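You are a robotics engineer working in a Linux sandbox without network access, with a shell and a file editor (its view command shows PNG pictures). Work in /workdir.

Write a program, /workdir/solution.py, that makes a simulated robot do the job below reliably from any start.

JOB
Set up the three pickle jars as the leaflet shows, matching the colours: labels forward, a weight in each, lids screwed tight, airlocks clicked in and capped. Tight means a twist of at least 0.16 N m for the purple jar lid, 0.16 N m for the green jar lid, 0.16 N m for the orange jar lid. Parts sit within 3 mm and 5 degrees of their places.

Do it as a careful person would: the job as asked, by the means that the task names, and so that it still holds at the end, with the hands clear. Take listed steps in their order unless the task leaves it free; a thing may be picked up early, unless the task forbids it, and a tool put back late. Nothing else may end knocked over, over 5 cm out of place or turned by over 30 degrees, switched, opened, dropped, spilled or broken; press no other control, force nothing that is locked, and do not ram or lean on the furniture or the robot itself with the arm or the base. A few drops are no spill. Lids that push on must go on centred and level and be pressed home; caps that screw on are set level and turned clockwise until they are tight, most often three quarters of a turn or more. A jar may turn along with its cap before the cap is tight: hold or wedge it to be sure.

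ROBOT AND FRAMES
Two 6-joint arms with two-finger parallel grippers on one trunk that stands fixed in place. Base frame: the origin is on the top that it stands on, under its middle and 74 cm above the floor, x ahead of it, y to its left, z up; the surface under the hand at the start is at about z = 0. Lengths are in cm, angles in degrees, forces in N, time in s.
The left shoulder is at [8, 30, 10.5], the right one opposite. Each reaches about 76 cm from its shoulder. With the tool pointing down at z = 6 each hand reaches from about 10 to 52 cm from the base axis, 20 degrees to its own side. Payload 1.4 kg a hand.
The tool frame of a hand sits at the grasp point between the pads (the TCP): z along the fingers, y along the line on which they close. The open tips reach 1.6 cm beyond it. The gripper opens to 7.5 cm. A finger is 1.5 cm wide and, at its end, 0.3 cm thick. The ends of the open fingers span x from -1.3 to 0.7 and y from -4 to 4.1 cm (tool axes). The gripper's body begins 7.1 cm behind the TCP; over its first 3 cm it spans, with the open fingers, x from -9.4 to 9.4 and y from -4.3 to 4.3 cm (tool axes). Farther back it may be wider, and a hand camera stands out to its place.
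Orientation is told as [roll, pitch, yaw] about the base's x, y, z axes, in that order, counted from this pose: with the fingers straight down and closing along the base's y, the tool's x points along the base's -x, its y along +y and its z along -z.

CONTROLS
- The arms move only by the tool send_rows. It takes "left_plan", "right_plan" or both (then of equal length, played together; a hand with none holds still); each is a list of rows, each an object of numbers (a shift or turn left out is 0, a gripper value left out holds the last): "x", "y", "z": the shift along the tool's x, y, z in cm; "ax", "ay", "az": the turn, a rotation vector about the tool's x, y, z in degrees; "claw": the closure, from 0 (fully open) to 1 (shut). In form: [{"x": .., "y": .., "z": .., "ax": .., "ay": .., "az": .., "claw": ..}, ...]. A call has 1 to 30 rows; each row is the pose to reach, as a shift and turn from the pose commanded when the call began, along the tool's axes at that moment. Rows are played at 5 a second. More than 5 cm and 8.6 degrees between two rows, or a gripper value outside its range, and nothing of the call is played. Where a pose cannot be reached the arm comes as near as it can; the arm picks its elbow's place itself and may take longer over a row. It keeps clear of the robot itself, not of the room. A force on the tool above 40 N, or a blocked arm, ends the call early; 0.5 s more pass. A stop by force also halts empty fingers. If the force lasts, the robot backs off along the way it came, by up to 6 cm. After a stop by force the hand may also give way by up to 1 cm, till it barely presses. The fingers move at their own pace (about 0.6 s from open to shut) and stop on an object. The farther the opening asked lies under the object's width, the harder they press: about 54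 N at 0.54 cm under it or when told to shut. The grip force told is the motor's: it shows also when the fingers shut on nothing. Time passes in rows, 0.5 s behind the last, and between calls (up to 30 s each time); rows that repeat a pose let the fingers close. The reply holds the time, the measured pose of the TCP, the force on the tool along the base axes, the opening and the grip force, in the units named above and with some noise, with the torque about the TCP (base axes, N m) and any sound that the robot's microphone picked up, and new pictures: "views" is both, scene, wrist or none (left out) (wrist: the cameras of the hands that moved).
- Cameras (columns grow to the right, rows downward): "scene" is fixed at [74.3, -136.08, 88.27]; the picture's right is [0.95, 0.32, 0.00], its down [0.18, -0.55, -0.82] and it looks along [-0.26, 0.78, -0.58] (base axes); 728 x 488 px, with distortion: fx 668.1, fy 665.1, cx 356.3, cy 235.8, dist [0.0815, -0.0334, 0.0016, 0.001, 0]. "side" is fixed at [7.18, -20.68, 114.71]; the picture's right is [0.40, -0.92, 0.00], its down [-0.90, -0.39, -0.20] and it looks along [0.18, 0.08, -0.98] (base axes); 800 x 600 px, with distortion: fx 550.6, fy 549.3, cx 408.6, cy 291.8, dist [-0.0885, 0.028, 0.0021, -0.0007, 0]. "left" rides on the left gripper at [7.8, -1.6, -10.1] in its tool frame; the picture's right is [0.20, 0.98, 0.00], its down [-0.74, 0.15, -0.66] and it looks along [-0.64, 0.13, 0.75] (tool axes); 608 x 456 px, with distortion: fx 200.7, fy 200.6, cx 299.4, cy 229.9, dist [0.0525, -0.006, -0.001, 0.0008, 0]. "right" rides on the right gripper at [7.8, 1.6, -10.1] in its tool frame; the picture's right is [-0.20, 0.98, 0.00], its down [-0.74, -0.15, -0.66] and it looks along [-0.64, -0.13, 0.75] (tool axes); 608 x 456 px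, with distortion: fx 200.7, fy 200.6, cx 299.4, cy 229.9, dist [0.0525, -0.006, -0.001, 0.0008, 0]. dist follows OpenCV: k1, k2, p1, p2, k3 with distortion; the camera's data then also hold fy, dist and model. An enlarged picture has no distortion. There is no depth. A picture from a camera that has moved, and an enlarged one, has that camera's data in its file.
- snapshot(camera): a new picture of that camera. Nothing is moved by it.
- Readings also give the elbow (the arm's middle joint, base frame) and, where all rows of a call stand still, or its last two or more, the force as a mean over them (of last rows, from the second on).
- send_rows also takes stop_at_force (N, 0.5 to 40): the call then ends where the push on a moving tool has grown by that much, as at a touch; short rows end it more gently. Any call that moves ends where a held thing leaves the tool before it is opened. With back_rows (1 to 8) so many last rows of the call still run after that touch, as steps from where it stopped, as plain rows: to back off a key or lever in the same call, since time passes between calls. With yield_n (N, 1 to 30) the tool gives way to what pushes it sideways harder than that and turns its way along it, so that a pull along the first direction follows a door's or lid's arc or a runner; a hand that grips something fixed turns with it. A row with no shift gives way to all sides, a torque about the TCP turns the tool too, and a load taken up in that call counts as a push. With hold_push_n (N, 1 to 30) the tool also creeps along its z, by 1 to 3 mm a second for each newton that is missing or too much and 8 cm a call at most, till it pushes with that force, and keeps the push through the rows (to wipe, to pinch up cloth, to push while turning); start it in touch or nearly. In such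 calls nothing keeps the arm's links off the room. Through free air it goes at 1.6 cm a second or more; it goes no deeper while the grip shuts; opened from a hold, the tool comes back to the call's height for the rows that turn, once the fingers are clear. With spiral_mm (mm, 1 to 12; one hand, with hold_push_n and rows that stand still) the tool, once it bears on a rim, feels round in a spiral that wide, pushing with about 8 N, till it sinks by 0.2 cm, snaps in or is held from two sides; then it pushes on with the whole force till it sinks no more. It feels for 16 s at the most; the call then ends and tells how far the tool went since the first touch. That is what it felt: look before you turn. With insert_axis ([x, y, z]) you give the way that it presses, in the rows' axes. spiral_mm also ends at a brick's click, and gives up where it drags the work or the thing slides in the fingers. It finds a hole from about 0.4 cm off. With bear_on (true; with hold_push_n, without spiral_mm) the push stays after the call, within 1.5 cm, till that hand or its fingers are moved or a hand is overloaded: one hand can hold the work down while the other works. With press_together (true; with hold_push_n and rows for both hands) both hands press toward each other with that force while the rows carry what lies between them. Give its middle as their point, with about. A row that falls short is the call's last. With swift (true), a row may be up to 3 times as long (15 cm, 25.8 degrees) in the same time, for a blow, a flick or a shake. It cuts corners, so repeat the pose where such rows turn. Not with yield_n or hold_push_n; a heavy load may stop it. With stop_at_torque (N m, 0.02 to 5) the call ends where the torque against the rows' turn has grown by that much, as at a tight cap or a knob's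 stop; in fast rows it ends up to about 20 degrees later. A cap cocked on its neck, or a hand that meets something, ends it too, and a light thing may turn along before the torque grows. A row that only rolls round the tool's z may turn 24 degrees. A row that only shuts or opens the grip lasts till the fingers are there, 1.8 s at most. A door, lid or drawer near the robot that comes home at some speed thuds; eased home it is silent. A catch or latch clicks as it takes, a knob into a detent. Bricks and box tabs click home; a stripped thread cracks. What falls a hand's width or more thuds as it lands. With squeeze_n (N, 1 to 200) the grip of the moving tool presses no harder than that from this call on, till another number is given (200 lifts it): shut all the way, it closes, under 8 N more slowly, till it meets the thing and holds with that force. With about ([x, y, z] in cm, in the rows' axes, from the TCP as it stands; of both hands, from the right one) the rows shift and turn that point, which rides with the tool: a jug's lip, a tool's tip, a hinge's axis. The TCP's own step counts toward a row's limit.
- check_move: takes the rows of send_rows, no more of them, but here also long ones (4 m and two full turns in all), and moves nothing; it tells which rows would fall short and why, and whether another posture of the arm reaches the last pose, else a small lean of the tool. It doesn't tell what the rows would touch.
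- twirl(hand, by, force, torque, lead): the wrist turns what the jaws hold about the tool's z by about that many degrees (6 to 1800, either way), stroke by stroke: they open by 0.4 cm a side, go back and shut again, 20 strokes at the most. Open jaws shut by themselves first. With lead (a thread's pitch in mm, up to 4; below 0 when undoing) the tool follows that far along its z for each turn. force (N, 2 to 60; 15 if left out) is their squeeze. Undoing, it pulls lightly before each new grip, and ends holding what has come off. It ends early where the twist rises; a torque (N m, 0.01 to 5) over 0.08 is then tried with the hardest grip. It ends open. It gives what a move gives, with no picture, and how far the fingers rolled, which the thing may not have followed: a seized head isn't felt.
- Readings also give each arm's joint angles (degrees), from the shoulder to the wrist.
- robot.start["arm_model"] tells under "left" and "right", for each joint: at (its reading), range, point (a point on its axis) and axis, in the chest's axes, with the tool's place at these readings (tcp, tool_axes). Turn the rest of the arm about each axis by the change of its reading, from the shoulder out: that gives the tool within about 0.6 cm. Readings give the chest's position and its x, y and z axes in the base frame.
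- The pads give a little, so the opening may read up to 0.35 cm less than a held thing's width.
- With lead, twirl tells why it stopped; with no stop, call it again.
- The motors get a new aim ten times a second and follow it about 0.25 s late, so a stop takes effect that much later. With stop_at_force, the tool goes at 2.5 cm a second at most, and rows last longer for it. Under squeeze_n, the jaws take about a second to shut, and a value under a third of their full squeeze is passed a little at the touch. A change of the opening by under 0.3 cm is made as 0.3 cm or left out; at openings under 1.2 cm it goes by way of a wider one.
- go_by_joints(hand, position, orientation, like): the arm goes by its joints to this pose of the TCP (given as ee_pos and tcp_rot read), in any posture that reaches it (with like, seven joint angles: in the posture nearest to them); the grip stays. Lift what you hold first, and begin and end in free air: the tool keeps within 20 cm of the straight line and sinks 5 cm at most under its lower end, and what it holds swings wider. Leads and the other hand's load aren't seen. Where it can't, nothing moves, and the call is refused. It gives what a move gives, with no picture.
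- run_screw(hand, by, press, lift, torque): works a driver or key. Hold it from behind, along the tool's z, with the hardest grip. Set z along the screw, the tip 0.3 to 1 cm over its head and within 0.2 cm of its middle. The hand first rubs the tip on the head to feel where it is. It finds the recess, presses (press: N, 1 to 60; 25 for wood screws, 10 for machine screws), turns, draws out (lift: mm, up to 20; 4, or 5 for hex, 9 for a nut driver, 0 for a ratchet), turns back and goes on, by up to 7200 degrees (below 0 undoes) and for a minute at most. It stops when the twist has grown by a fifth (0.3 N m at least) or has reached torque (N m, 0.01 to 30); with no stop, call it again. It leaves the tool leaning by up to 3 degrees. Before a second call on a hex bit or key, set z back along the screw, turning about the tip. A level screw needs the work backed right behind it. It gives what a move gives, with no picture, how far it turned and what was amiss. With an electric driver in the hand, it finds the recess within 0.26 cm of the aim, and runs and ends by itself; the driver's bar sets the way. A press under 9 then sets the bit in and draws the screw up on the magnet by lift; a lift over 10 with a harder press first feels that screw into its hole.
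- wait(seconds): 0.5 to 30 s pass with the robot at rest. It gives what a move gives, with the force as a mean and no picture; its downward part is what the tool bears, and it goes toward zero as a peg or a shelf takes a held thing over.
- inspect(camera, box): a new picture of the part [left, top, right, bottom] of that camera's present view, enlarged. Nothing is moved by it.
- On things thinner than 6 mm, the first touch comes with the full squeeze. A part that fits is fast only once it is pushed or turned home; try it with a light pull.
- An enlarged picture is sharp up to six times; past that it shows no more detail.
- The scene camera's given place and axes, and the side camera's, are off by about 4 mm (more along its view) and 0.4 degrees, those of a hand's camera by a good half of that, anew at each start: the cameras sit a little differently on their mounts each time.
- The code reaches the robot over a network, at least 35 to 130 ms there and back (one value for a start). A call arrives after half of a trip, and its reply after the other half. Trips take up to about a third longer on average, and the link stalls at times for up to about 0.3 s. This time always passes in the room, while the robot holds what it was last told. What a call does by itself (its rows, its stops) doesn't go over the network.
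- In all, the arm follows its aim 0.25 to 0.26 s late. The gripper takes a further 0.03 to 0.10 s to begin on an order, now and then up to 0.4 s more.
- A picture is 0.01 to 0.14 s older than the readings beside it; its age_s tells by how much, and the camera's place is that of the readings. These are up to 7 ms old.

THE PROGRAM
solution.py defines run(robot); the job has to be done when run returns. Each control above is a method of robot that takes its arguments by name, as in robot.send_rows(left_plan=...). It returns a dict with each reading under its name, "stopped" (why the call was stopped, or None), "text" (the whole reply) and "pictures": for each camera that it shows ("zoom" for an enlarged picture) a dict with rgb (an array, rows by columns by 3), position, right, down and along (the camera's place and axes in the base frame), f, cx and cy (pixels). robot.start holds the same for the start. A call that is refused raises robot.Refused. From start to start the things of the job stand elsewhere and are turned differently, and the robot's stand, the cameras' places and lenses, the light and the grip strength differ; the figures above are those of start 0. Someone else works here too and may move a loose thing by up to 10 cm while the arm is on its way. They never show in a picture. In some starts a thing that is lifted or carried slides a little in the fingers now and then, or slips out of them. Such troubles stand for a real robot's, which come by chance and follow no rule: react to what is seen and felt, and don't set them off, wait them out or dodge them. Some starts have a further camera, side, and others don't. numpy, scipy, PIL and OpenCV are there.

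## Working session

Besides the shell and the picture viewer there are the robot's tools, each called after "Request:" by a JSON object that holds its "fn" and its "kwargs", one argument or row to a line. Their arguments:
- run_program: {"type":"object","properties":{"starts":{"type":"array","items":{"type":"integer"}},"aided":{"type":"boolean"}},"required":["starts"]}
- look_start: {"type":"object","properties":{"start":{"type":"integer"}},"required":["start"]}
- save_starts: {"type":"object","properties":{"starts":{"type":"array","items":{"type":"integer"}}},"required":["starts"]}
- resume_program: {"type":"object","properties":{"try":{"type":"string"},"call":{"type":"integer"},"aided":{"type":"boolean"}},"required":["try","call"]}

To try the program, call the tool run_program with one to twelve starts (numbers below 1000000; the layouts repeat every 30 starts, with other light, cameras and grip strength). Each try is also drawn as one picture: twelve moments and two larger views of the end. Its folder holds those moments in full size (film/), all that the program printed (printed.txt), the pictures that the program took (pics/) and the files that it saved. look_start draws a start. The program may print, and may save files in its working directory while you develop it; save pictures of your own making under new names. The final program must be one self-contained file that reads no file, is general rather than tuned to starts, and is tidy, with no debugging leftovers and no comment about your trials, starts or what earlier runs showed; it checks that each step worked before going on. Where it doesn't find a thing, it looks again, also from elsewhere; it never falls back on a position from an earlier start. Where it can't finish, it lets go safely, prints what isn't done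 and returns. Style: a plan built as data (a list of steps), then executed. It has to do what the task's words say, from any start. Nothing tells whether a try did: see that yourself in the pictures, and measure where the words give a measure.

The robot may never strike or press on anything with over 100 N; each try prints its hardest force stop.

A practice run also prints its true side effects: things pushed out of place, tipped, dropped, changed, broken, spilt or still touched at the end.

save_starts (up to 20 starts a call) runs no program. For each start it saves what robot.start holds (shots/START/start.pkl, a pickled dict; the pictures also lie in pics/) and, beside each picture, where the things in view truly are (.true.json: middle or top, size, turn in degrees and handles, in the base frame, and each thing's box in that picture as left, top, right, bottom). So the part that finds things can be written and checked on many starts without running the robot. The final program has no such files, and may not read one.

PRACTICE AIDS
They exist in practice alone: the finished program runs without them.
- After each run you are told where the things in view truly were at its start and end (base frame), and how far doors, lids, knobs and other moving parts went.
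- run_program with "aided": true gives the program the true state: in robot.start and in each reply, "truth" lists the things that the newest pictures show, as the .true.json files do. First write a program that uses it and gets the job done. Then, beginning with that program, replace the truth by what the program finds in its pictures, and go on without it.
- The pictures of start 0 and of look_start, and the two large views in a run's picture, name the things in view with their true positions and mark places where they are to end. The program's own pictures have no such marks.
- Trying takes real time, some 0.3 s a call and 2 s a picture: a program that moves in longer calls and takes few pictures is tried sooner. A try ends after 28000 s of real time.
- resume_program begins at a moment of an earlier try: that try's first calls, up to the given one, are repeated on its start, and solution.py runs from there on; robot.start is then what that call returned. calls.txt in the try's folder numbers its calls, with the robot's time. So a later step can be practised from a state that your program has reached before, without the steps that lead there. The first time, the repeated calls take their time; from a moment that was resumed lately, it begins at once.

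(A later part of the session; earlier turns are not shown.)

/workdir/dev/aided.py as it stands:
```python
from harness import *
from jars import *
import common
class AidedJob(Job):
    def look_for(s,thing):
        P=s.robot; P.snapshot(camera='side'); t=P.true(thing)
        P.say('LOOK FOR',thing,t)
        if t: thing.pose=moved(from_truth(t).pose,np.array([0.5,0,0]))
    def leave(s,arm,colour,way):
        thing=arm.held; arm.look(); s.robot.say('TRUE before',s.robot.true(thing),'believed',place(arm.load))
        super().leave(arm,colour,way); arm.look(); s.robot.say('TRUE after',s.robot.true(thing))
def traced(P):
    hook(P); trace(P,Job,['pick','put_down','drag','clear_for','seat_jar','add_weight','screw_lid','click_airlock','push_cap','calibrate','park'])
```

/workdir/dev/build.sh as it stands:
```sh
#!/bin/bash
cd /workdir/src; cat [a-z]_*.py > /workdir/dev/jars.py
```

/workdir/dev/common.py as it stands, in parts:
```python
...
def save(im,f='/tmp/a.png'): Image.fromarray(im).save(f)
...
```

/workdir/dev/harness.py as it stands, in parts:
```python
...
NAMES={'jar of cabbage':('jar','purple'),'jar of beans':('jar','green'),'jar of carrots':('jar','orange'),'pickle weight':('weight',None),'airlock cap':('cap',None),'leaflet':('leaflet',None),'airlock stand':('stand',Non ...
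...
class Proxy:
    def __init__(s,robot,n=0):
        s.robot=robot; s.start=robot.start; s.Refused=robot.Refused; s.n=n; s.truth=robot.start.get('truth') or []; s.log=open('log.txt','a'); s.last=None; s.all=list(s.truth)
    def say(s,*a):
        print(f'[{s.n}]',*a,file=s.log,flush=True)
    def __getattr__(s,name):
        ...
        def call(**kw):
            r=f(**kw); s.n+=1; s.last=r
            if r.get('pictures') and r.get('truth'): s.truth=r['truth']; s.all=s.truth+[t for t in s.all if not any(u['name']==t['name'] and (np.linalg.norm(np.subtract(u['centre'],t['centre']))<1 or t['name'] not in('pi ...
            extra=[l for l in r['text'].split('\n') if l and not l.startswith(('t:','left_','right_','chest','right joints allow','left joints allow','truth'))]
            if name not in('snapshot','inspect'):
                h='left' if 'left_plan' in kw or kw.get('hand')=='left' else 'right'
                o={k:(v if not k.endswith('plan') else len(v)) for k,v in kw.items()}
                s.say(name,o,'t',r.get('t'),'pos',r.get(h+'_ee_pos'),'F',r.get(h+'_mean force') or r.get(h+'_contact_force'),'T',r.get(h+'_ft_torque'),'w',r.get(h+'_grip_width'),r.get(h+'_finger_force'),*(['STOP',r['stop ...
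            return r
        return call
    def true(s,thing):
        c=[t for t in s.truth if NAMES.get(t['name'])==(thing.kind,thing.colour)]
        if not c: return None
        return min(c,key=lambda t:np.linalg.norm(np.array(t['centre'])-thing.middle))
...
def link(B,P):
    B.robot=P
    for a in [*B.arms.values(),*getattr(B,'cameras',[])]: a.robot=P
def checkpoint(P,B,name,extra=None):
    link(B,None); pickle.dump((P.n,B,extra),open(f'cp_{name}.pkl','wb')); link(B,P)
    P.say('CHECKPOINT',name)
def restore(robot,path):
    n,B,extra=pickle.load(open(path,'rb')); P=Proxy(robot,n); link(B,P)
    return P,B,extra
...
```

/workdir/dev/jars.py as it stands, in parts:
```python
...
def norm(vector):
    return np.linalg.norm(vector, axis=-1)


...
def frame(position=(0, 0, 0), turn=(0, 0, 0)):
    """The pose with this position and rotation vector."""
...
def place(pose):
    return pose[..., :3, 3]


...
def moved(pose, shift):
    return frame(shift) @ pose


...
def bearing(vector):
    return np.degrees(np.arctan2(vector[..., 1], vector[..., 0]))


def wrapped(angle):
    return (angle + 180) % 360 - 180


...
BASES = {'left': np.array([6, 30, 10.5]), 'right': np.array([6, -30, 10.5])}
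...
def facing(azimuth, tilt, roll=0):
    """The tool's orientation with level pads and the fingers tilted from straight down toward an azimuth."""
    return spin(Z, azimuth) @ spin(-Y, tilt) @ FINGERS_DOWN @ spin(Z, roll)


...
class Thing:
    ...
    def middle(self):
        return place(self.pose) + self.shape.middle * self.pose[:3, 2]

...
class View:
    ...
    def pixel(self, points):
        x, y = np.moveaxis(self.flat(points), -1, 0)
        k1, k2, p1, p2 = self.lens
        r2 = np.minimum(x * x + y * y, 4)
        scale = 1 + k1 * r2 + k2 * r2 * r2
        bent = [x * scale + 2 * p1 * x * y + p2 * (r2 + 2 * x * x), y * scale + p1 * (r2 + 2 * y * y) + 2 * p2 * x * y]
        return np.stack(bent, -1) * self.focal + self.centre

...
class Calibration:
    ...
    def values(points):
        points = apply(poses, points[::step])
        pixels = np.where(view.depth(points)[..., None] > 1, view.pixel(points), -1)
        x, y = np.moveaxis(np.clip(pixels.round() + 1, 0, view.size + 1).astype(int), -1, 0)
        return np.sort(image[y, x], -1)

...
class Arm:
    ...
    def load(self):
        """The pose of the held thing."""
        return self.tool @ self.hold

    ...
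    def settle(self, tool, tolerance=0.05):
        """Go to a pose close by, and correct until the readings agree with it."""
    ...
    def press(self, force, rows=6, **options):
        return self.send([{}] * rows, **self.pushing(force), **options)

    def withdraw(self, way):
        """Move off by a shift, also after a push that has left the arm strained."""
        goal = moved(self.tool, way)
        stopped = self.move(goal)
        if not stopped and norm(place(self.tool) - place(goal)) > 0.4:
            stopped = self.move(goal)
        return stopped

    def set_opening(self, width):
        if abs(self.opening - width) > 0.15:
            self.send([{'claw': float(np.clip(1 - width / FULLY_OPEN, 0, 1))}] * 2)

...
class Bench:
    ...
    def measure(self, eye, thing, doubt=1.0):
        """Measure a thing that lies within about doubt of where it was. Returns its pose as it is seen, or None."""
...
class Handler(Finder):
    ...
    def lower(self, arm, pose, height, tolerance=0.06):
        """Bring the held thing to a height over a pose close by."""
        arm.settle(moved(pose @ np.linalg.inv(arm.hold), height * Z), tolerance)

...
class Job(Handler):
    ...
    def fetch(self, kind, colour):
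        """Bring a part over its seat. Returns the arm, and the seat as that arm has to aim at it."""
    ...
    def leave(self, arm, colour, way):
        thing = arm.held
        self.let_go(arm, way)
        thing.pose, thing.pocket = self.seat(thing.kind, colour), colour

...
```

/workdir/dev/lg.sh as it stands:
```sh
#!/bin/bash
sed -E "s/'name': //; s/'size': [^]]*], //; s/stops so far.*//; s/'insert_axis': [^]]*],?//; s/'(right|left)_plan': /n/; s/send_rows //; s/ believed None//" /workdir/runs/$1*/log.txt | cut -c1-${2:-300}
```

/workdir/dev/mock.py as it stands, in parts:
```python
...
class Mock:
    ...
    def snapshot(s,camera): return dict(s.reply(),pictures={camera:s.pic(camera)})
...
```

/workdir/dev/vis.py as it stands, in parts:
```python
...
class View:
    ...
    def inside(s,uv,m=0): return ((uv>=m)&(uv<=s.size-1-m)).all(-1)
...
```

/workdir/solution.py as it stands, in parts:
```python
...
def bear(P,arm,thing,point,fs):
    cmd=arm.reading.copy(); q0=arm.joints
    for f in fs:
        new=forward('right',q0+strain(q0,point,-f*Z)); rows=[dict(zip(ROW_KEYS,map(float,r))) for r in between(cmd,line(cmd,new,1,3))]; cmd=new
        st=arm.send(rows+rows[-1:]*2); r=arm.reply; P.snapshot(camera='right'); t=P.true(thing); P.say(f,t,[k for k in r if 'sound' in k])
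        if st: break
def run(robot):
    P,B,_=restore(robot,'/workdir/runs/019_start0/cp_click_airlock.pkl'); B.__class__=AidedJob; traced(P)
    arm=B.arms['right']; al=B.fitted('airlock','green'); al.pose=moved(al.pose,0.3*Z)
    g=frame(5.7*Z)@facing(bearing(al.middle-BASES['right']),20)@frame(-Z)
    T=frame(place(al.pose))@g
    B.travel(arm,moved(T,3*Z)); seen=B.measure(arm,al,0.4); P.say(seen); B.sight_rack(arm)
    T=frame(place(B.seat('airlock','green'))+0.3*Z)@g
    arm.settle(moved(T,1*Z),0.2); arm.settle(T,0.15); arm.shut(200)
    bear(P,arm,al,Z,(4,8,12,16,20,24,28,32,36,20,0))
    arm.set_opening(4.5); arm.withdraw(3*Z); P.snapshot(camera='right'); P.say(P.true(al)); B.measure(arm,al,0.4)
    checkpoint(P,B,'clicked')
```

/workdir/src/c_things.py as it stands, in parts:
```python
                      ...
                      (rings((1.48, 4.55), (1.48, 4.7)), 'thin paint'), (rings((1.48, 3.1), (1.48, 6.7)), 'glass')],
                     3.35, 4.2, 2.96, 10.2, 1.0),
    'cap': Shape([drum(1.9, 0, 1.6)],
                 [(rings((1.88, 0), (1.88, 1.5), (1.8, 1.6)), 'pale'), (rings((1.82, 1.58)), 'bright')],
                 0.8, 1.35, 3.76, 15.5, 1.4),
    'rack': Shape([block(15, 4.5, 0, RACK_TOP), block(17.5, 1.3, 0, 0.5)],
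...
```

```bash
cd /workdir && python - <<'E'
s=open('dev/harness.py').read()
s=s.replace("            if r.get('pictures') and r.get('truth'): s.truth","            if r.get('pictures') and r.get('truth'): s.watch(r['truth'])\n            if r.get('pictures') and r.get('truth'): s.truth")
s=s.replace("    def true(s,thing):","""    def watch(s,truth):
        for t in truth:
            c=[u for u in s.all if u['name']==t['name']]
            if not c or 'centre' not in t: continue
            u=min(c,key=lambda u:np.linalg.norm(np.subtract(u['centre'],t['centre'])))
            d=np.linalg.norm(np.subtract(u['centre'],t['centre']))
            held=[a.held for a in getattr(s.B,'arms',{}).values() if a.held]
            if (d>0.05 or abs(u.get('tilt',0)-t.get('tilt',0))>1 or abs(J.wrapped(u['yaw']-t['yaw']))>2) and not any(NAMES.get(t['name'])==(h.kind,h.colour) and np.linalg.norm(h.middle[:2]-t['centre'][:2])<3 for h in held):
                s.say('   ~',t['name'],u['centre'],'->',t['centre'],'yaw',u['yaw'],t['yaw'],'tilt',t.get('tilt'))
    def true(s,thing):""")
s=s.replace("s.last=None;","s.last=None; s.B=None;")
s=s.replace("    B.robot=P\n","    B.robot=P\n    if P: P.B=B\n")
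open('dev/harness.py','w').write(s)
s=open('solution.py').read()
s=s[:s.index('def run')]+'''def run(robot):
    P,B,_=restore(robot,'/workdir/runs/022_start0/cp_clicked.pkl'); B.__class__=AidedJob; traced(P)
    arm,seat=B.fetch('cap','green'); cap=arm.held
    B.lower(arm,seat,1.4); arm.press(2); P.snapshot(camera='right'); P.say(P.true(cap),place(arm.load))
    checkpoint(P,B,'capon')
    B.leave(arm,'green',2.5*Z); P.snapshot(camera='right'); P.say(P.true(cap)); B.measure(arm,cap,0.4)
    arm.set_opening(0); tip=np.array([0.7,0,1.6])
    T=frame(place(seat)+2.0*Z)@facing(bearing(cap.middle-BASES['right']),20)@frame(-tip)
    arm.settle(moved(T,0.5*Z),0.1); arm.press(2)
    bear(P,arm,cap,tip,(4,8,12,16,20,24,28,32,20,0))
    arm.withdraw(3*Z); arm.set_opening(5); P.snapshot(camera='right'); P.say(P.true(cap)); B.measure(arm,cap,0.4)
    checkpoint(P,B,'capped')
'''
open('solution.py','w').write(s)
E
```

```text
(no output)
```

Request:
{"fn": "resume_program", "kwargs": {
  "try": "022_start0",
  "call": 298,
  "aided": true
}}

```text
start 0: the program crashed; ended at 383 s after 0 calls; force stops 0; side effects: none; picture: runs/023_start0/film.png
truly, at the start (base frame, cm): jar of cabbage middle [8.0, 10.7, 4.7], turned 140.0 degrees; pickle weight middle [53.6, -46.8, 1.2], turned 169.0 degrees; airlock cap middle [63.4, -26.2, 0.8], turned 118.0 degrees; jar of beans middle [15.3, -13.6, 4.7], turned 51.0 degrees; pickle weight middle [38.0, -55.8, 1.2], turned -143.0 degrees; airlock cap middle [41.7, -39.0, 0.8], turned -31.0 degrees; jar of carrots middle [27.1, -27.2, 4.7], turned -179.0 degrees; pickle weight middle [63.5, -63.9, 1.2], turned 16.0 degrees; airlock cap middle [32.8, -49.0, 0.8], turned 42.0 degrees; purple jar lid middle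 [39.6, -5.2, 1.2], turned -95.0 degrees; purple airlock middle [70.7, -60.4, 1.5], turned -75.0 degrees; green jar lid middle [7.3, -6.1, 1.2], turned -118.0 degrees; green airlock middle [53.1, -20.4, 1.5], turned -85.0 degrees; orange jar lid middle [26.4, -3.7, 1.2], turned -146.0 degrees; orange airlock middle [76.5, -48.5, 1.5], turned -142.0 degrees; leaflet middle [67.4, -5.4, 13.3], turned -55.0 degrees
truly, at the end (base frame, cm): jar of cabbage middle [8.0, 10.7, 4.7], turned 140.0 degrees; pickle weight middle [53.6, -46.8, 1.2], turned 169.0 degrees; airlock cap middle [63.4, -26.2, 0.8], turned 118.0 degrees; jar of beans middle [40.3, -23.4, 5.5], turned -46.0 degrees; pickle weight middle [40.0, -23.1, 8.4], turned -79.0 degrees; airlock cap middle [41.7, -39.0, 0.8], turned -31.0 degrees; jar of carrots middle [27.1, -27.2, 4.7], turned -179.0 degrees; pickle weight middle [63.5, -63.9, 1.2], turned 16.0 degrees; airlock cap middle [32.8, -49.0, 0.8], turned 42.0 degrees; purple jar lid middle [39.6, -5.2, 1.2], turned -95.0 degrees; purple airlock middle [70.7, -60.4, 1.5], turned -75.0 degrees; green jar lid middle [40.3, -23.4, 10.0], turned 105.0 degrees; green airlock middle [40.3, -23.4, 13.7], turned 175.0 degrees; orange jar lid middle [26.4, -3.7, 1.2], turned -146.0 degrees; orange airlock middle [76.5, -48.5, 1.5], turned -142.0 degrees; leaflet middle [67.4, -5.4, 13.3], turned -55.0 degrees
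Traceback (most recent call last):
  File "solution.py", line 16, in run
    arm,seat=B.fetch('cap','green'); cap=arm.held
             ~~~~~~~^^^^^^^^^^^^^^^
  File "/workdir/dev/jars.py", line 1721, in fetch
    move = self.bring(thing, self.entries(thing, colour))
  File "/workdir/dev/jars.py", line 1563, in bring
    self.get_at(thing, goals, extras)
    ~~~~~~~~~~~^^^^^^^^^^^^^^^^^^^^^^
  File "/workdir/dev/jars.py", line 1643, in get_at
    raise Trouble(f'the {thing} is out of reach')
jars.Trouble: the cap is out of reach
```

```bash
cd /workdir && dev/lg.sh 023 250 | tail -62 | sed -E 's/ T \[[^]]*\]//'
```

```text
(no output)
```

```bash
cd /workdir && sed -i 's/3.35, 4.2, 2.96, 10.2, 1.0)/3.35, 4.2, 2.96, 10.3, 0.9)/; s/0.8, 1.35, 3.76, 15.5, 1.4)/0.8, 1.35, 3.76, 15.6, 1.4)/' src/c_things.py && dev/build.sh && sed -i "s/^    arm,seat=B.fetch('cap'/    B.fitted('airlock','green').pose=B.seat('airlock','green')\n&/" solution.py
```

```text
(no output)
```

Request:
{"fn": "resume_program", "kwargs": {
  "try": "022_start0",
  "call": 298,
  "aided": true
}}

```text
start 0: the program ran to its end; ended at 448 s after 68 calls; force stops 0; side effects: none; picture: runs/024_start0/film.png
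truly, at the start (base frame, cm): jar of cabbage middle [8.0, 10.7, 4.7], turned 140.0 degrees; pickle weight middle [53.6, -46.8, 1.2], turned 169.0 degrees; airlock cap middle [63.4, -26.2, 0.8], turned 118.0 degrees; jar of beans middle [15.3, -13.6, 4.7], turned 51.0 degrees; pickle weight middle [38.0, -55.8, 1.2], turned -143.0 degrees; airlock cap middle [41.7, -39.0, 0.8], turned -31.0 degrees; jar of carrots middle [27.1, -27.2, 4.7], turned -179.0 degrees; pickle weight middle [63.5, -63.9, 1.2], turned 16.0 degrees; airlock cap middle [32.8, -49.0, 0.8], turned 42.0 degrees; purple jar lid middle [39.6, -5.2, 1.2], turned -95.0 degrees; purple airlock middle [70.7, -60.4, 1.5], turned -75.0 degrees; green jar lid middle [7.3, -6.1, 1.2], turned -118.0 degrees; green airlock middle [53.1, -20.4, 1.5], turned -85.0 degrees; orange jar lid middle [26.4, -3.7, 1.2], turned -146.0 degrees; orange airlock middle [76.5, -48.5, 1.5], turned -142.0 degrees; leaflet middle [67.4, -5.4, 13.3], turned -55.0 degrees
truly, at the end (base frame, cm): jar of cabbage middle [8.0, 10.7, 4.7], turned 140.0 degrees; pickle weight middle [53.6, -46.8, 1.2], turned 169.0 degrees; airlock cap middle [63.4, -26.2, 0.8], turned 118.0 degrees; jar of beans middle [40.3, -23.4, 5.5], turned -46.0 degrees; pickle weight middle [40.0, -23.1, 8.4], turned -79.0 degrees; airlock cap middle [41.7, -39.0, 0.8], turned -31.0 degrees; jar of carrots middle [27.1, -27.2, 4.7], turned -179.0 degrees; pickle weight middle [63.5, -63.9, 1.2], turned 16.0 degrees; airlock cap middle [40.4, -23.3, 16.5], turned 88.0 degrees; purple jar lid middle [39.6, -5.2, 1.2], turned -95.0 degrees; purple airlock middle [70.7, -60.4, 1.5], turned -75.0 degrees; green jar lid middle [40.3, -23.4, 10.0], turned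 105.0 degrees; green airlock middle [40.3, -23.4, 13.7], turned 175.0 degrees; orange jar lid middle [26.4, -3.7, 1.2], turned -146.0 degrees; orange airlock middle [76.5, -48.5, 1.5], turned -142.0 degrees; leaflet middle [67.4, -5.4, 13.3], turned -55.0 degrees
```

```bash
cd /workdir && dev/lg.sh 024 250 | tail -62 | sed -E 's/ T \[[^]]*\]//'
```

```text
[312] {n24} t 406.2 pos [39.84, -23.58, 21.25] F [-2.7, -1.2, -1.9] w 3.67 16.4
[313]   fit cap q 0.58 vis 0.67 moved [ 0.03 -0.01  0.01  0.23 -0.57  0.04] at [ 40.78 -23.39  19.92] lean 0.6 err [ 0.78  0.01 -0.08] tilt 1 yaw 87.0 4.9
[314]   fit rack q 0.75 vis 0.47 moved [ 0.04  0.11 -0.02  0.13 -0.1   0.22] at [ 41.2  -23.25   1.18] lean 0.2
[315]   fit green lid q 0.63 vis 0.29 moved [-0.04 -0.03 -0.15 -0.01 -0.01 -0.  ] at [ 41.04 -23.31   9.85] lean 0.0 err [ 0.74  0.09 -0.15] tilt 0 yaw 105.0 -45.0
[316] {n3} t 407.9 pos [40.05, -23.47, 19.61] F [4.6, 0.8, 1.5] w 3.67 16.6
[317] {n1} t 409.2 pos [40.13, -23.48, 19.69] F [2.1, 0.0, 2.7] w 3.67 16.1
[318] {n1} t 410.0 pos [40.22, -23.47, 19.69] F [-3.6, 0.0, -1.3] w 3.67 15.7
[319] {n1} t 410.8 pos [40.16, -23.48, 19.57] F [1.7, 0.4, 1.0] w 3.67 15.9
[320] {n1} t 412.1 pos [40.17, -23.51, 19.57] F [0.2, -0.4, 0.1] w 3.67 15.9
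[321] {n1} t 412.9 pos [40.08, -23.46, 19.53] F [-1.4, -0.6, -1.9] w 3.67 16.0
[322]   fit cap q 0.56 vis 0.68 moved [ 0.03 -0.05  0.06  0.1  -0.13  0.06] at [ 41.04 -23.32  18.25] lean 0.2 err [ 0.74  0.08 -0.05] tilt 1 yaw 88.0 5.4
[323]   fit rack q 0.75 vis 0.50 moved [ 0.   -0.02 -0.   -0.04 -0.02  0.05] at [ 41.07 -23.32   1.2 ] lean 0.0
[324]   fit green lid q 0.62 vis 0.30 moved [ 0.03 -0.03 -0.18 -0.01 -0.01 -0.  ] at [ 41.04 -23.35   9.82] lean 0.0 err [ 0.74  0.05 -0.18] tilt 0 yaw 105.0 -45.0
[325] {n1} t 414.5 pos [40.06, -23.51, 19.08] F [2.6, 1.0, 0.6] w 3.67 16.7
[326] {n1} t 415.4 pos [40.05, -23.53, 19.01] F [-2.0, -0.6, -1.6] w 3.67 15.9
[327] {n1} t 416.4 pos [40.18, -23.53, 19.03] F [-2.5, -1.4, -1.9] w 3.67 16.1
[328] {n1} t 417.2 pos [40.22, -23.59, 18.94] F [-2.3, -1.2, -2.1] w 3.67 16.4
[329] {n1} t 418.1 pos [40.24, -23.6, 19.04] F [0.3, 0.5, 1.1] w 3.67 16.3
[330] {n1} t 418.9 pos [40.17, -23.51, 18.98] F [1.8, 0.5, 0.9] w 3.67 16.3
[331] {n6, 'hold_push_n': 2, } t 420.8 pos [40.14, -23.48, 18.53] F [1.02, -0.03, 0.68] w 3.67 16.5
[332] {'airlock cap', 'centre': [40.3, -23.4, 17.3], 'yaw': 88.0, 'tilt': 1, 'foot_top_z': [16.4, 18.1]} [ 41.05 -23.29  16.37]
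[332] CHECKPOINT capon
[333] TRUE before {'airlock cap', 'centre': [40.3, -23.4, 17.3], 'yaw': 88.0, 'tilt': 1, 'foot_top_z': [16.4, 18.1]} believed [ 41.05 -23.3   16.35]
[334] {n2} t 422.2 pos [40.14, -23.48, 18.53] F [0.22, -0.24, -0.07] w 5.37 0.0
[335] {n3} t 423.4 pos [40.02, -23.58, 21.0] F [-2.3, -0.6, -2.0] w 5.37 0.0
[336]    ~ airlock cap [40.3, -23.4, 17.3] -> [40.3, -23.4, 16.5] yaw 88.0 88.0 tilt 0
[336] TRUE after {'airlock cap', 'centre': [40.3, -23.4, 16.5], 'yaw': 88.0, 'tilt': 0, 'foot_top_z': [15.7, 17.3]}
[337] {'airlock cap', 'centre': [40.3, -23.4, 16.5], 'yaw': 88.0, 'tilt': 0, 'foot_top_z': [15.7, 17.3]}
[338]   fit cap q 0.69 vis 0.83 moved [ 0.02 -0.03  0.04  0.01  0.03 -0.  ] at [ 41.06 -23.34  16.44] lean 0.0 err [ 0.76  0.06 -0.06] tilt 0 yaw 88.0 -45.1
[339] {n2} t 428.0 pos [39.96, -23.54, 20.96] F [0.0, 0.0, 0.14] w 0.0 0.0
[340] {n3} t 429.2 pos [40.38, -23.53, 19.63] F [-0.3, 0.6, 0.8] w 0.0 0.1
[341] {n1} t 430.0 pos [40.47, -23.54, 19.6] F [2.8, 1.0, 2.1] w 0.0 0.0
[342] {n6, 'hold_push_n': 2, } t 431.8 pos [40.51, -23.58, 19.09] F [2.6, 0.86, 1.77] w 0.0 0.1
[343] {n3} t 433.0 pos [40.37, -23.54, 18.95] F [-1.28, -0.09, -1.03] w 0.0 0.1
[344] 4 {'airlock cap', 'centre': [40.3, -23.4, 16.5], 'yaw': 88.0, 'tilt': 0, 'foot_top_z': [15.7, 17.3]} []
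[345] {n3} t 434.3 pos [40.23, -23.57, 18.83] F [0.79, 0.06, 3.83] w 0.0 0.0
[346] 8 {'airlock cap', 'centre': [40.3, -23.4, 16.5], 'yaw': 88.0, 'tilt': 0, 'foot_top_z': [15.7, 17.3]} []
[347] {n3} t 435.6 pos [40.22, -23.6, 18.78] F [1.35, 0.31, 8.21] w 0.0 0.1
[348]    ~ airlock cap [40.3, -23.4, 16.5] -> [40.3, -23.3, 16.5] yaw 88.0 88.0 tilt 0
[348] 12 {'airlock cap', 'centre': [40.3, -23.3, 16.5], 'yaw': 88.0, 'tilt': 0, 'foot_top_z': [15.7, 17.3]} []
[349] {n3} t 436.9 pos [40.18, -23.58, 18.72] F [1.24, 0.37, 11.22] w 0.0 0.0
[350] 16 {'airlock cap', 'centre': [40.3, -23.3, 16.5], 'yaw': 88.0, 'tilt': 0, 'foot_top_z': [15.7, 17.3]} []
[351] {n3} t 438.2 pos [40.17, -23.5, 18.67] F [-0.28, 0.01, 14.32] w 0.0 0.1
[352] 20 {'airlock cap', 'centre': [40.3, -23.3, 16.5], 'yaw': 88.0, 'tilt': 0, 'foot_top_z': [15.7, 17.3]} []
[353] {n3} t 439.5 pos [40.14, -23.51, 18.64] F [-0.43, -0.19, 16.13] w 0.0 0.0
[354] 24 {'airlock cap', 'centre': [40.3, -23.3, 16.5], 'yaw': 88.0, 'tilt': 0, 'foot_top_z': [15.7, 17.3]} []
[355] {n3} t 440.8 pos [40.1, -23.56, 18.57] F [-0.18, -0.09, 20.81] w 0.0 0.2
[356]    ~ green airlock [40.3, -23.4, 13.7] -> [40.3, -23.3, 13.7] yaw 175.0 175.0 tilt 0
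[356] 28 {'airlock cap', 'centre': [40.3, -23.3, 16.5], 'yaw': 88.0, 'tilt': 0, 'foot_top_z': [15.7, 17.3]} []
[357] {n3} t 442.1 pos [39.93, -23.61, 18.4] F [0.35, 0.04, 22.78] w 0.0 0.1
[358]    ~ green airlock [40.3, -23.3, 13.7] -> [40.3, -23.4, 13.7] yaw 175.0 175.0 tilt 0
[358] 32 {'airlock cap', 'centre': [40.3, -23.3, 16.5], 'yaw': 88.0, 'tilt': 0, 'foot_top_z': [15.7, 17.3]} []
[359] {n4} t 443.6 pos [40.2, -23.59, 18.64] F [0.78, 0.24, 17.4] w 0.0 0.0
[360] 20 {'airlock cap', 'centre': [40.3, -23.3, 16.5], 'yaw': 88.0, 'tilt': 0, 'foot_top_z': [15.7, 17.3]} []
[361] {n4} t 445.0 pos [40.57, -23.47, 19.12] F [0.42, -0.04, 0.02] w 0.0 0.0
[362]    ~ airlock cap [40.3, -23.3, 16.5] -> [40.4, -23.3, 16.5] yaw 88.0 88.0 tilt 0
[362] 0 {'airlock cap', 'centre': [40.4, -23.3, 16.5], 'yaw': 88.0, 'tilt': 0, 'foot_top_z': [15.7, 17.3]} []
[363] {n3} t 446.3 pos [40.58, -23.46, 22.1] F [-2.8, -0.2, -1.3] w 0.0 0.0
[364] {n2} t 447.7 pos [40.58, -23.45, 22.06] F [0.43, 0.16, 0.35] w 5.03 0.0
[365] {'airlock cap', 'centre': [40.4, -23.3, 16.5], 'yaw': 88.0, 'tilt': 0, 'foot_top_z': [15.7, 17.3]}
[366]   fit cap q 0.74 vis 0.83 moved [ 0.01  0.05  0.06 -0.    0.04  0.  ] at [ 41.11 -23.32  16.46] lean 0.1 err [ 0.71 -0.02 -0.04] tilt 0 yaw 88.0 -45.1
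[366] CHECKPOINT capped
```

```bash
cd /workdir && sed -i 's/0.8, 1.35, 3.76, 15.6, 1.4)/0.8, 1.35, 3.76, 15.7, 1.3)/' src/c_things.py && cat > /tmp/m.py <<'E'
import sys; sys.path.insert(0,'/workdir/dev')
from harness import *
import glob
ims=[]
for f in sorted(glob.glob('/workdir/runs/017_start*/locs/*.pkl')):
    v,c,spot,t=pickle.load(open(f,'rb'))
    if t and t['name'] in('pickle weight','airlock cap') and c is None:
        px=v.pixel(np.array(t['centre'])+[0.8,0,0]).astype(int); im=np.pad(v.image,((100,100),(100,100),(0,0)))[px[1]:px[1]+200,px[0]:px[0]+200]
        if im.shape==(200,200,3): ims.append(im)
print(len(ims)); ims=ims[:24]+[ims[0]*0]*(-len(ims[:24])%6)
Image.fromarray(np.vstack([np.hstack(ims[i:i+6]) for i in range(0,len(ims),6)])).save('/tmp/a.png')
E
python /tmp/m.py; grep -E "==|locate" runs/017_start0/log.txt | cut -c1-150 | sed -n 8,200p | grep -v "== identify" | head -90
```

```text
13
[5] == calibrate right
[24] == read_rack
[24] == park right
[26] == align side
[27] == align scene
[28] == seek_large stand ['side', 'scene']
[29]   locate stand q 0.94 vis 1.00 [0.94] at [ 66.65 -40.94   0.9 ] lean 0 | true: airlock stand 0.8
[30]   locate stand q 0.92 vis 1.00 [0.92] at [ 66.45 -41.15   0.9 ] lean 0 | true: airlock stand 0.7
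[30] == seek_parts side
[32]   locate purple jar q 0.15 vis 1.00 [0.22 0.09 0.  ] at [40.21 -5.53  4.  ] lean 0 | true: purple jar lid 0.7
[32]   locate purple lid q 0.81 vis 1.00 [0.94 0.64 0.83] at [40.51 -5.19  1.12] lean 0 | true: purple jar lid 0.9
[32]   locate purple airlock q 0.13 vis 1.00 [0.14 0.   0.26 0.09 0.02 0.17] at [38.52 -5.3   1.48] lean 89 | true: purple jar lid 1.1
[32]   locate purple airlock q 0.26 vis 1.00 [0.   0.   0.24 0.   0.15 0.37] at [38.16 -6.13  3.94] lean 22 | true: purple jar lid 1.7
[33]   locate purple jar q 0.30 vis 1.00 [0.28 0.37 0.04] at [ 9.27 12.01  4.04] lean 0 | true: jar of cabbage 1.8
[33]   locate purple lid q 0.23 vis 1.00 [0.33 0.15 0.13] at [ 9.76 12.31  1.21] lean 0 | true: jar of cabbage 2.4
[33]   locate purple airlock q 0.22 vis 1.00 [0.   0.11 0.18 0.07 0.16 0.39] at [10.11 12.79  1.48] lean 86 | true: jar of cabbage 3.0
[33]   locate purple airlock q 0.33 vis 1.00 [0.   0.   0.08 0.   0.22 0.58] at [ 8.59 13.07  4.14] lean 179 | true: jar of cabbage 2.4
[34]   locate purple jar q 0.04 vis 1.00 [0.06 0.03 0.  ] at [ 69.09 -60.19   4.  ] lean 0 | true: purple airlock 1.6
[34]   locate purple lid q 0.06 vis 1.00 [0.1  0.02 0.01] at [ 73.2  -60.22   1.2 ] lean 0 | true: purple airlock 2.5
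[34]   locate purple airlock q 0.59 vis 1.00 [0.84 0.9  0.91 0.   0.36 0.68] at [ 71.29 -60.59   1.48] lean 89 | true: purple airlock 0.6
[36]   locate green jar q 0.74 vis 1.00 [0.71 0.78 0.04] at [ 16.33 -13.27   3.82] lean 2 | true: jar of beans 1.1
[36]   locate green lid q 0.30 vis 1.00 [0.35 0.31 0.13] at [ 16.65 -13.36   1.19] lean 0 | true: jar of beans 1.4
[36]   locate green airlock q 0.22 vis 1.00 [0.   0.25 0.21 0.   0.04 0.47] at [ 16.15 -12.17   1.47] lean 89 | true: jar of beans 1.7
[36]   locate green airlock q 0.28 vis 1.00 [0.42 0.92 0.17 0.   0.11 0.42] at [ 14.77 -13.     3.95] lean 24 | true: jar of beans 0.8
[38]   locate orange jar q 0.18 vis 1.00 [0.24 0.14 0.  ] at [27.57 -3.4   4.  ] lean 1 | true: orange jar lid 1.2
[38]   locate orange lid q 0.93 vis 1.00 [0.92 0.93 0.95] at [27.39 -3.62  1.14] lean 0 | true: orange jar lid 1.0
[38]   locate orange airlock q 0.10 vis 1.00 [0.16 0.07 0.17 0.07 0.02 0.12] at [26.15 -2.52  1.48] lean 90 | true: orange jar lid 1.2
[38]   locate orange airlock q 0.22 vis 1.00 [0.   0.   0.21 0.   0.11 0.3 ] at [27.95 -4.98  3.93] lean 23 | true: orange jar lid 2.0
[39]   locate orange jar q 0.65 vis 1.00 [0.51 0.77 0.76] at [ 28.   -26.98   3.87] lean 1 | true: jar of carrots 0.9
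[39]   locate orange lid q 0.32 vis 1.00 [0.38 0.37 0.  ] at [ 28.7  -27.46   1.21] lean 0 | true: jar of carrots 1.6
[39]   locate orange airlock q 0.20 vis 1.00 [0.   0.27 0.23 0.06 0.06 0.35] at [ 29.26 -26.32   1.47] lean 95 | true: jar of carrots 2.3
[39]   locate orange airlock q 0.28 vis 1.00 [0.5  0.55 0.17 0.14 0.1  0.43] at [ 27.81 -28.04   3.93] lean 32 | true: jar of carrots 1.1
[41]   locate green jar q 0.25 vis 1.00 [0.28 0.21 0.54] at [ 8.73 -5.61  4.01] lean 1 | true: green jar lid 1.5
[41]   locate green lid q 0.78 vis 1.00 [0.92 0.55 0.93] at [ 8.41 -5.87  1.15] lean 0 | true: green jar lid 1.1
[41]   locate green airlock q 0.08 vis 1.00 [0.15 0.09 0.13 0.   0.   0.13] at [11.77 -4.79  1.48] lean 90 | true: - 4.7
[41]   locate green airlock q 0.29 vis 1.00 [0.   0.   0.24 0.   0.19 0.38] at [ 7.77 -7.6   4.14] lean 4 | true: green jar lid 1.6
[43]   locate green jar q 0.06 vis 1.00 [0.11 0.02 0.02] at [ 51.7  -18.39   4.  ] lean 0 | true: green airlock 2.5
[43]   locate green lid q 0.04 vis 1.00 [0.08 0.02 0.  ] at [ 56.34 -18.83   1.2 ] lean 0 | true: green airlock 3.6
[43]   locate green airlock q 0.62 vis 1.00 [0.69 0.42 0.77 0.02 0.73 0.86] at [ 53.89 -20.45   1.46] lean 88 | true: green airlock 0.8
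[45]   locate orange jar q 0.05 vis 1.00 [0.02 0.1  0.  ] at [ 76.98 -46.8    4.  ] lean 0 | true: orange airlock 1.8
[45]   locate orange lid q 0.08 vis 1.00 [0.09 0.09 0.02] at [ 78.2  -50.21   1.2 ] lean 0 | true: orange airlock 2.4
[45]   locate orange airlock q 0.66 vis 1.00 [0.81 0.8  0.68 0.66 0.18 0.88] at [ 77.18 -48.73   1.48] lean 90 | true: orange airlock 0.7
[47]   locate weight q 0.66 vis 1.00 [0.66 0.  ] at [ 64.45 -26.37   1.  ] lean 0 | true: airlock cap 1.1
[47]   locate cap q 0.83 vis 1.00 [0.92 0.71] at [ 64.1  -26.34   0.82] lean 0 | true: airlock cap 0.7
[48]   locate weight q 0.24 vis 0.49 [0.24 0.  ] at [-0.32 30.33  1.  ] lean 0 | true: - 21.3
[48]   locate cap q 0.24 vis 0.49 [0.21 0.26] at [-0.32 29.97  0.8 ] lean 0 | true: - 21.0
[49]   locate weight q 0.13 vis 1.00 [0.13 0.  ] at [-9.01 21.78  1.  ] lean 0 | true: - 20.3
[49]   locate cap q 0.12 vis 1.00 [0.11 0.13] at [-8.46 21.98  0.8 ] lean 0 | true: - 20.0
[50]   locate weight q 0.18 vis 0.70 [0.18 0.  ] at [  1.6  -23.38   1.  ] lean 0 | true: - 16.8
[50]   locate cap q 0.13 vis 0.68 [0.11 0.15] at [  1.7  -23.43   0.8 ] lean 0 | true: - 16.8
[51]   locate weight q 0.82 vis 1.00 [0.82 0.  ] at [ 54.33 -46.86   0.98] lean 0 | true: pickle weight 0.7
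[51]   locate cap q 0.61 vis 1.00 [0.6  0.63] at [ 53.99 -46.65   0.83] lean 0 | true: pickle weight 0.4
[52]   locate weight q 0.16 vis 1.00 [0.16 0.  ] at [ 39.03 -19.16   1.  ] lean 0 | true: - 14.0
[52]   locate cap q 0.11 vis 1.00 [0.19 0.  ] at [ 38.83 -19.15   0.8 ] lean 0 | true: - 14.0
[53]   locate weight q 0.84 vis 1.00 [0.84 0.  ] at [ 64.17 -64.01   0.99] lean 0 | true: pickle weight 0.7
[53]   locate cap q 0.58 vis 1.00 [0.59 0.57] at [ 63.79 -63.71   0.81] lean 0 | true: pickle weight 0.4
[54]   locate weight q 0.16 vis 1.00 [0.16 0.  ] at [ 39.02 -19.16   1.  ] lean 0 | true: - 14.0
[54]   locate cap q 0.11 vis 1.00 [0.2 0. ] at [ 38.82 -19.15   0.8 ] lean 0 | true: - 14.0
[55]   locate weight q 0.23 vis 0.54 [0.23 0.  ] at [  4.16 -42.45   1.  ] lean 0 | true: - 27.5
[55]   locate cap q 0.20 vis 0.50 [0.2  0.19] at [  3.81 -41.87   0.8 ] lean 0 | true: - 27.5
[56]   locate weight q 0.28 vis 1.00 [0.28 0.  ] at [ 44.64 -27.73   1.  ] lean 0 | true: - 11.2
[56]   locate cap q 0.16 vis 1.00 [0.24 0.04] at [ 44.54 -27.64   0.8 ] lean 0 | true: - 11.2
[58]   locate weight q 0.20 vis 1.00 [0.2 0. ] at [-8.1  9.8  1. ] lean 0 | true: - 16.1
[58]   locate cap q 0.17 vis 1.00 [0.18 0.16] at [-7.95  9.45  0.8 ] lean 0 | true: - 16.0
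[59]   locate weight q 0.22 vis 0.59 [0.22 0.  ] at [  4.67 -42.99   1.  ] lean 0 | true: - 27.4
[59]   locate cap q 0.17 vis 0.60 [0.18 0.16] at [  4.95 -43.06   0.8 ] lean 0 | true: - 27.2
[60]   locate weight q 0.33 vis 0.40 [0.33 0.  ] at [  2.88 -41.16   1.  ] lean 0 | true: - 28.0
[60]   locate cap q 0.26 vis 0.40 [0.3  0.22] at [  2.95 -41.03   0.8 ] lean 0 | true: - 27.8
[61]   locate weight q 0.15 vis 1.00 [0.15 0.  ] at [ 7.73 17.92  1.  ] lean 0 | true: - 7.2
[61]   locate cap q 0.14 vis 1.00 [0.17 0.11] at [ 7.48 17.72  0.8 ] lean 0 | true: - 7.0
[61] == seek_parts scene
[64]   locate weight q 0.26 vis 1.00 [0.32 0.  ] at [ 17.   -63.07   1.  ] lean 0 | true: - 21.2
[64]   locate cap q 0.21 vis 1.00 [0.31 0.08] at [ 16.94 -62.95   0.79] lean 0 | true: - 21.1
[65]   locate weight q 0.64 vis 1.00 [0.59 0.87] at [ 38.75 -55.73   0.97] lean 0 | true: pickle weight 0.8
[65]   locate cap q 0.41 vis 1.00 [0.41 0.4 ] at [ 39.08 -56.48   0.82] lean 0 | true: pickle weight 1.3
[67]   locate weight q 0.48 vis 1.00 [0.58 0.1 ] at [ 42.27 -38.26   1.01] lean 0 | true: airlock cap 0.9
[67]   locate cap q 0.78 vis 1.00 [0.92 0.59] at [ 42.53 -39.08   0.8 ] lean 0 | true: airlock cap 0.8
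[68]   locate weight q 0.49 vis 1.00 [0.59 0.07] at [ 33.29 -48.28   1.03] lean 0 | true: airlock cap 0.9
[68]   locate cap q 0.77 vis 1.00 [0.93 0.56] at [ 33.62 -48.99   0.8 ] lean 0 | true: airlock cap 0.8
[68] == park right 60
[70] == seek_large stand ['side', 'scene', 'right']
[70] == seek_parts side
[72]   locate purple jar q 0.43 vis 1.00 [0.27 0.58 0.53] at [ 9.27 10.95  3.91] lean 1 | true: jar of cabbage 1.3
[72]   locate purple lid q 0.23 vis 1.00 [0.34 0.16 0.1 ] at [ 9.77 12.32  1.21] lean 0 | true: jar of cabbage 2.4
[72]   locate purple airlock q 0.22 vis 1.00 [0.   0.   0.21 0.17 0.1  0.4 ] at [ 8.87 13.2   1.49] lean 87 | true: jar of cabbage 2.6
[72]   locate purple airlock q 0.33 vis 1.00 [0.   0.   0.28 0.04 0.05 0.55] at [ 8.31 11.71  4.17] lean 174 | true: jar of cabbage 1.1
[72] == seek_parts scene
[74]   locate purple jar q 0.55 vis 0.97 [0.33 0.67 0.83] at [ 9.18 10.78  3.95] lean 0 | true: jar of cabbage 1.2
[74]   locate purple lid q 0.19 vis 1.00 [0.25 0.15 0.11] at [ 7.6  14.63  1.22] lean 0 | true: jar of cabbage 3.9
[74]   locate purple airlock q 0.30 vis 1.00 [0.17 0.17 0.08 0.08 0.11 0.6 ] at [10.17 13.    1.49] lean 91 | true: jar of cabbage 3.2
```

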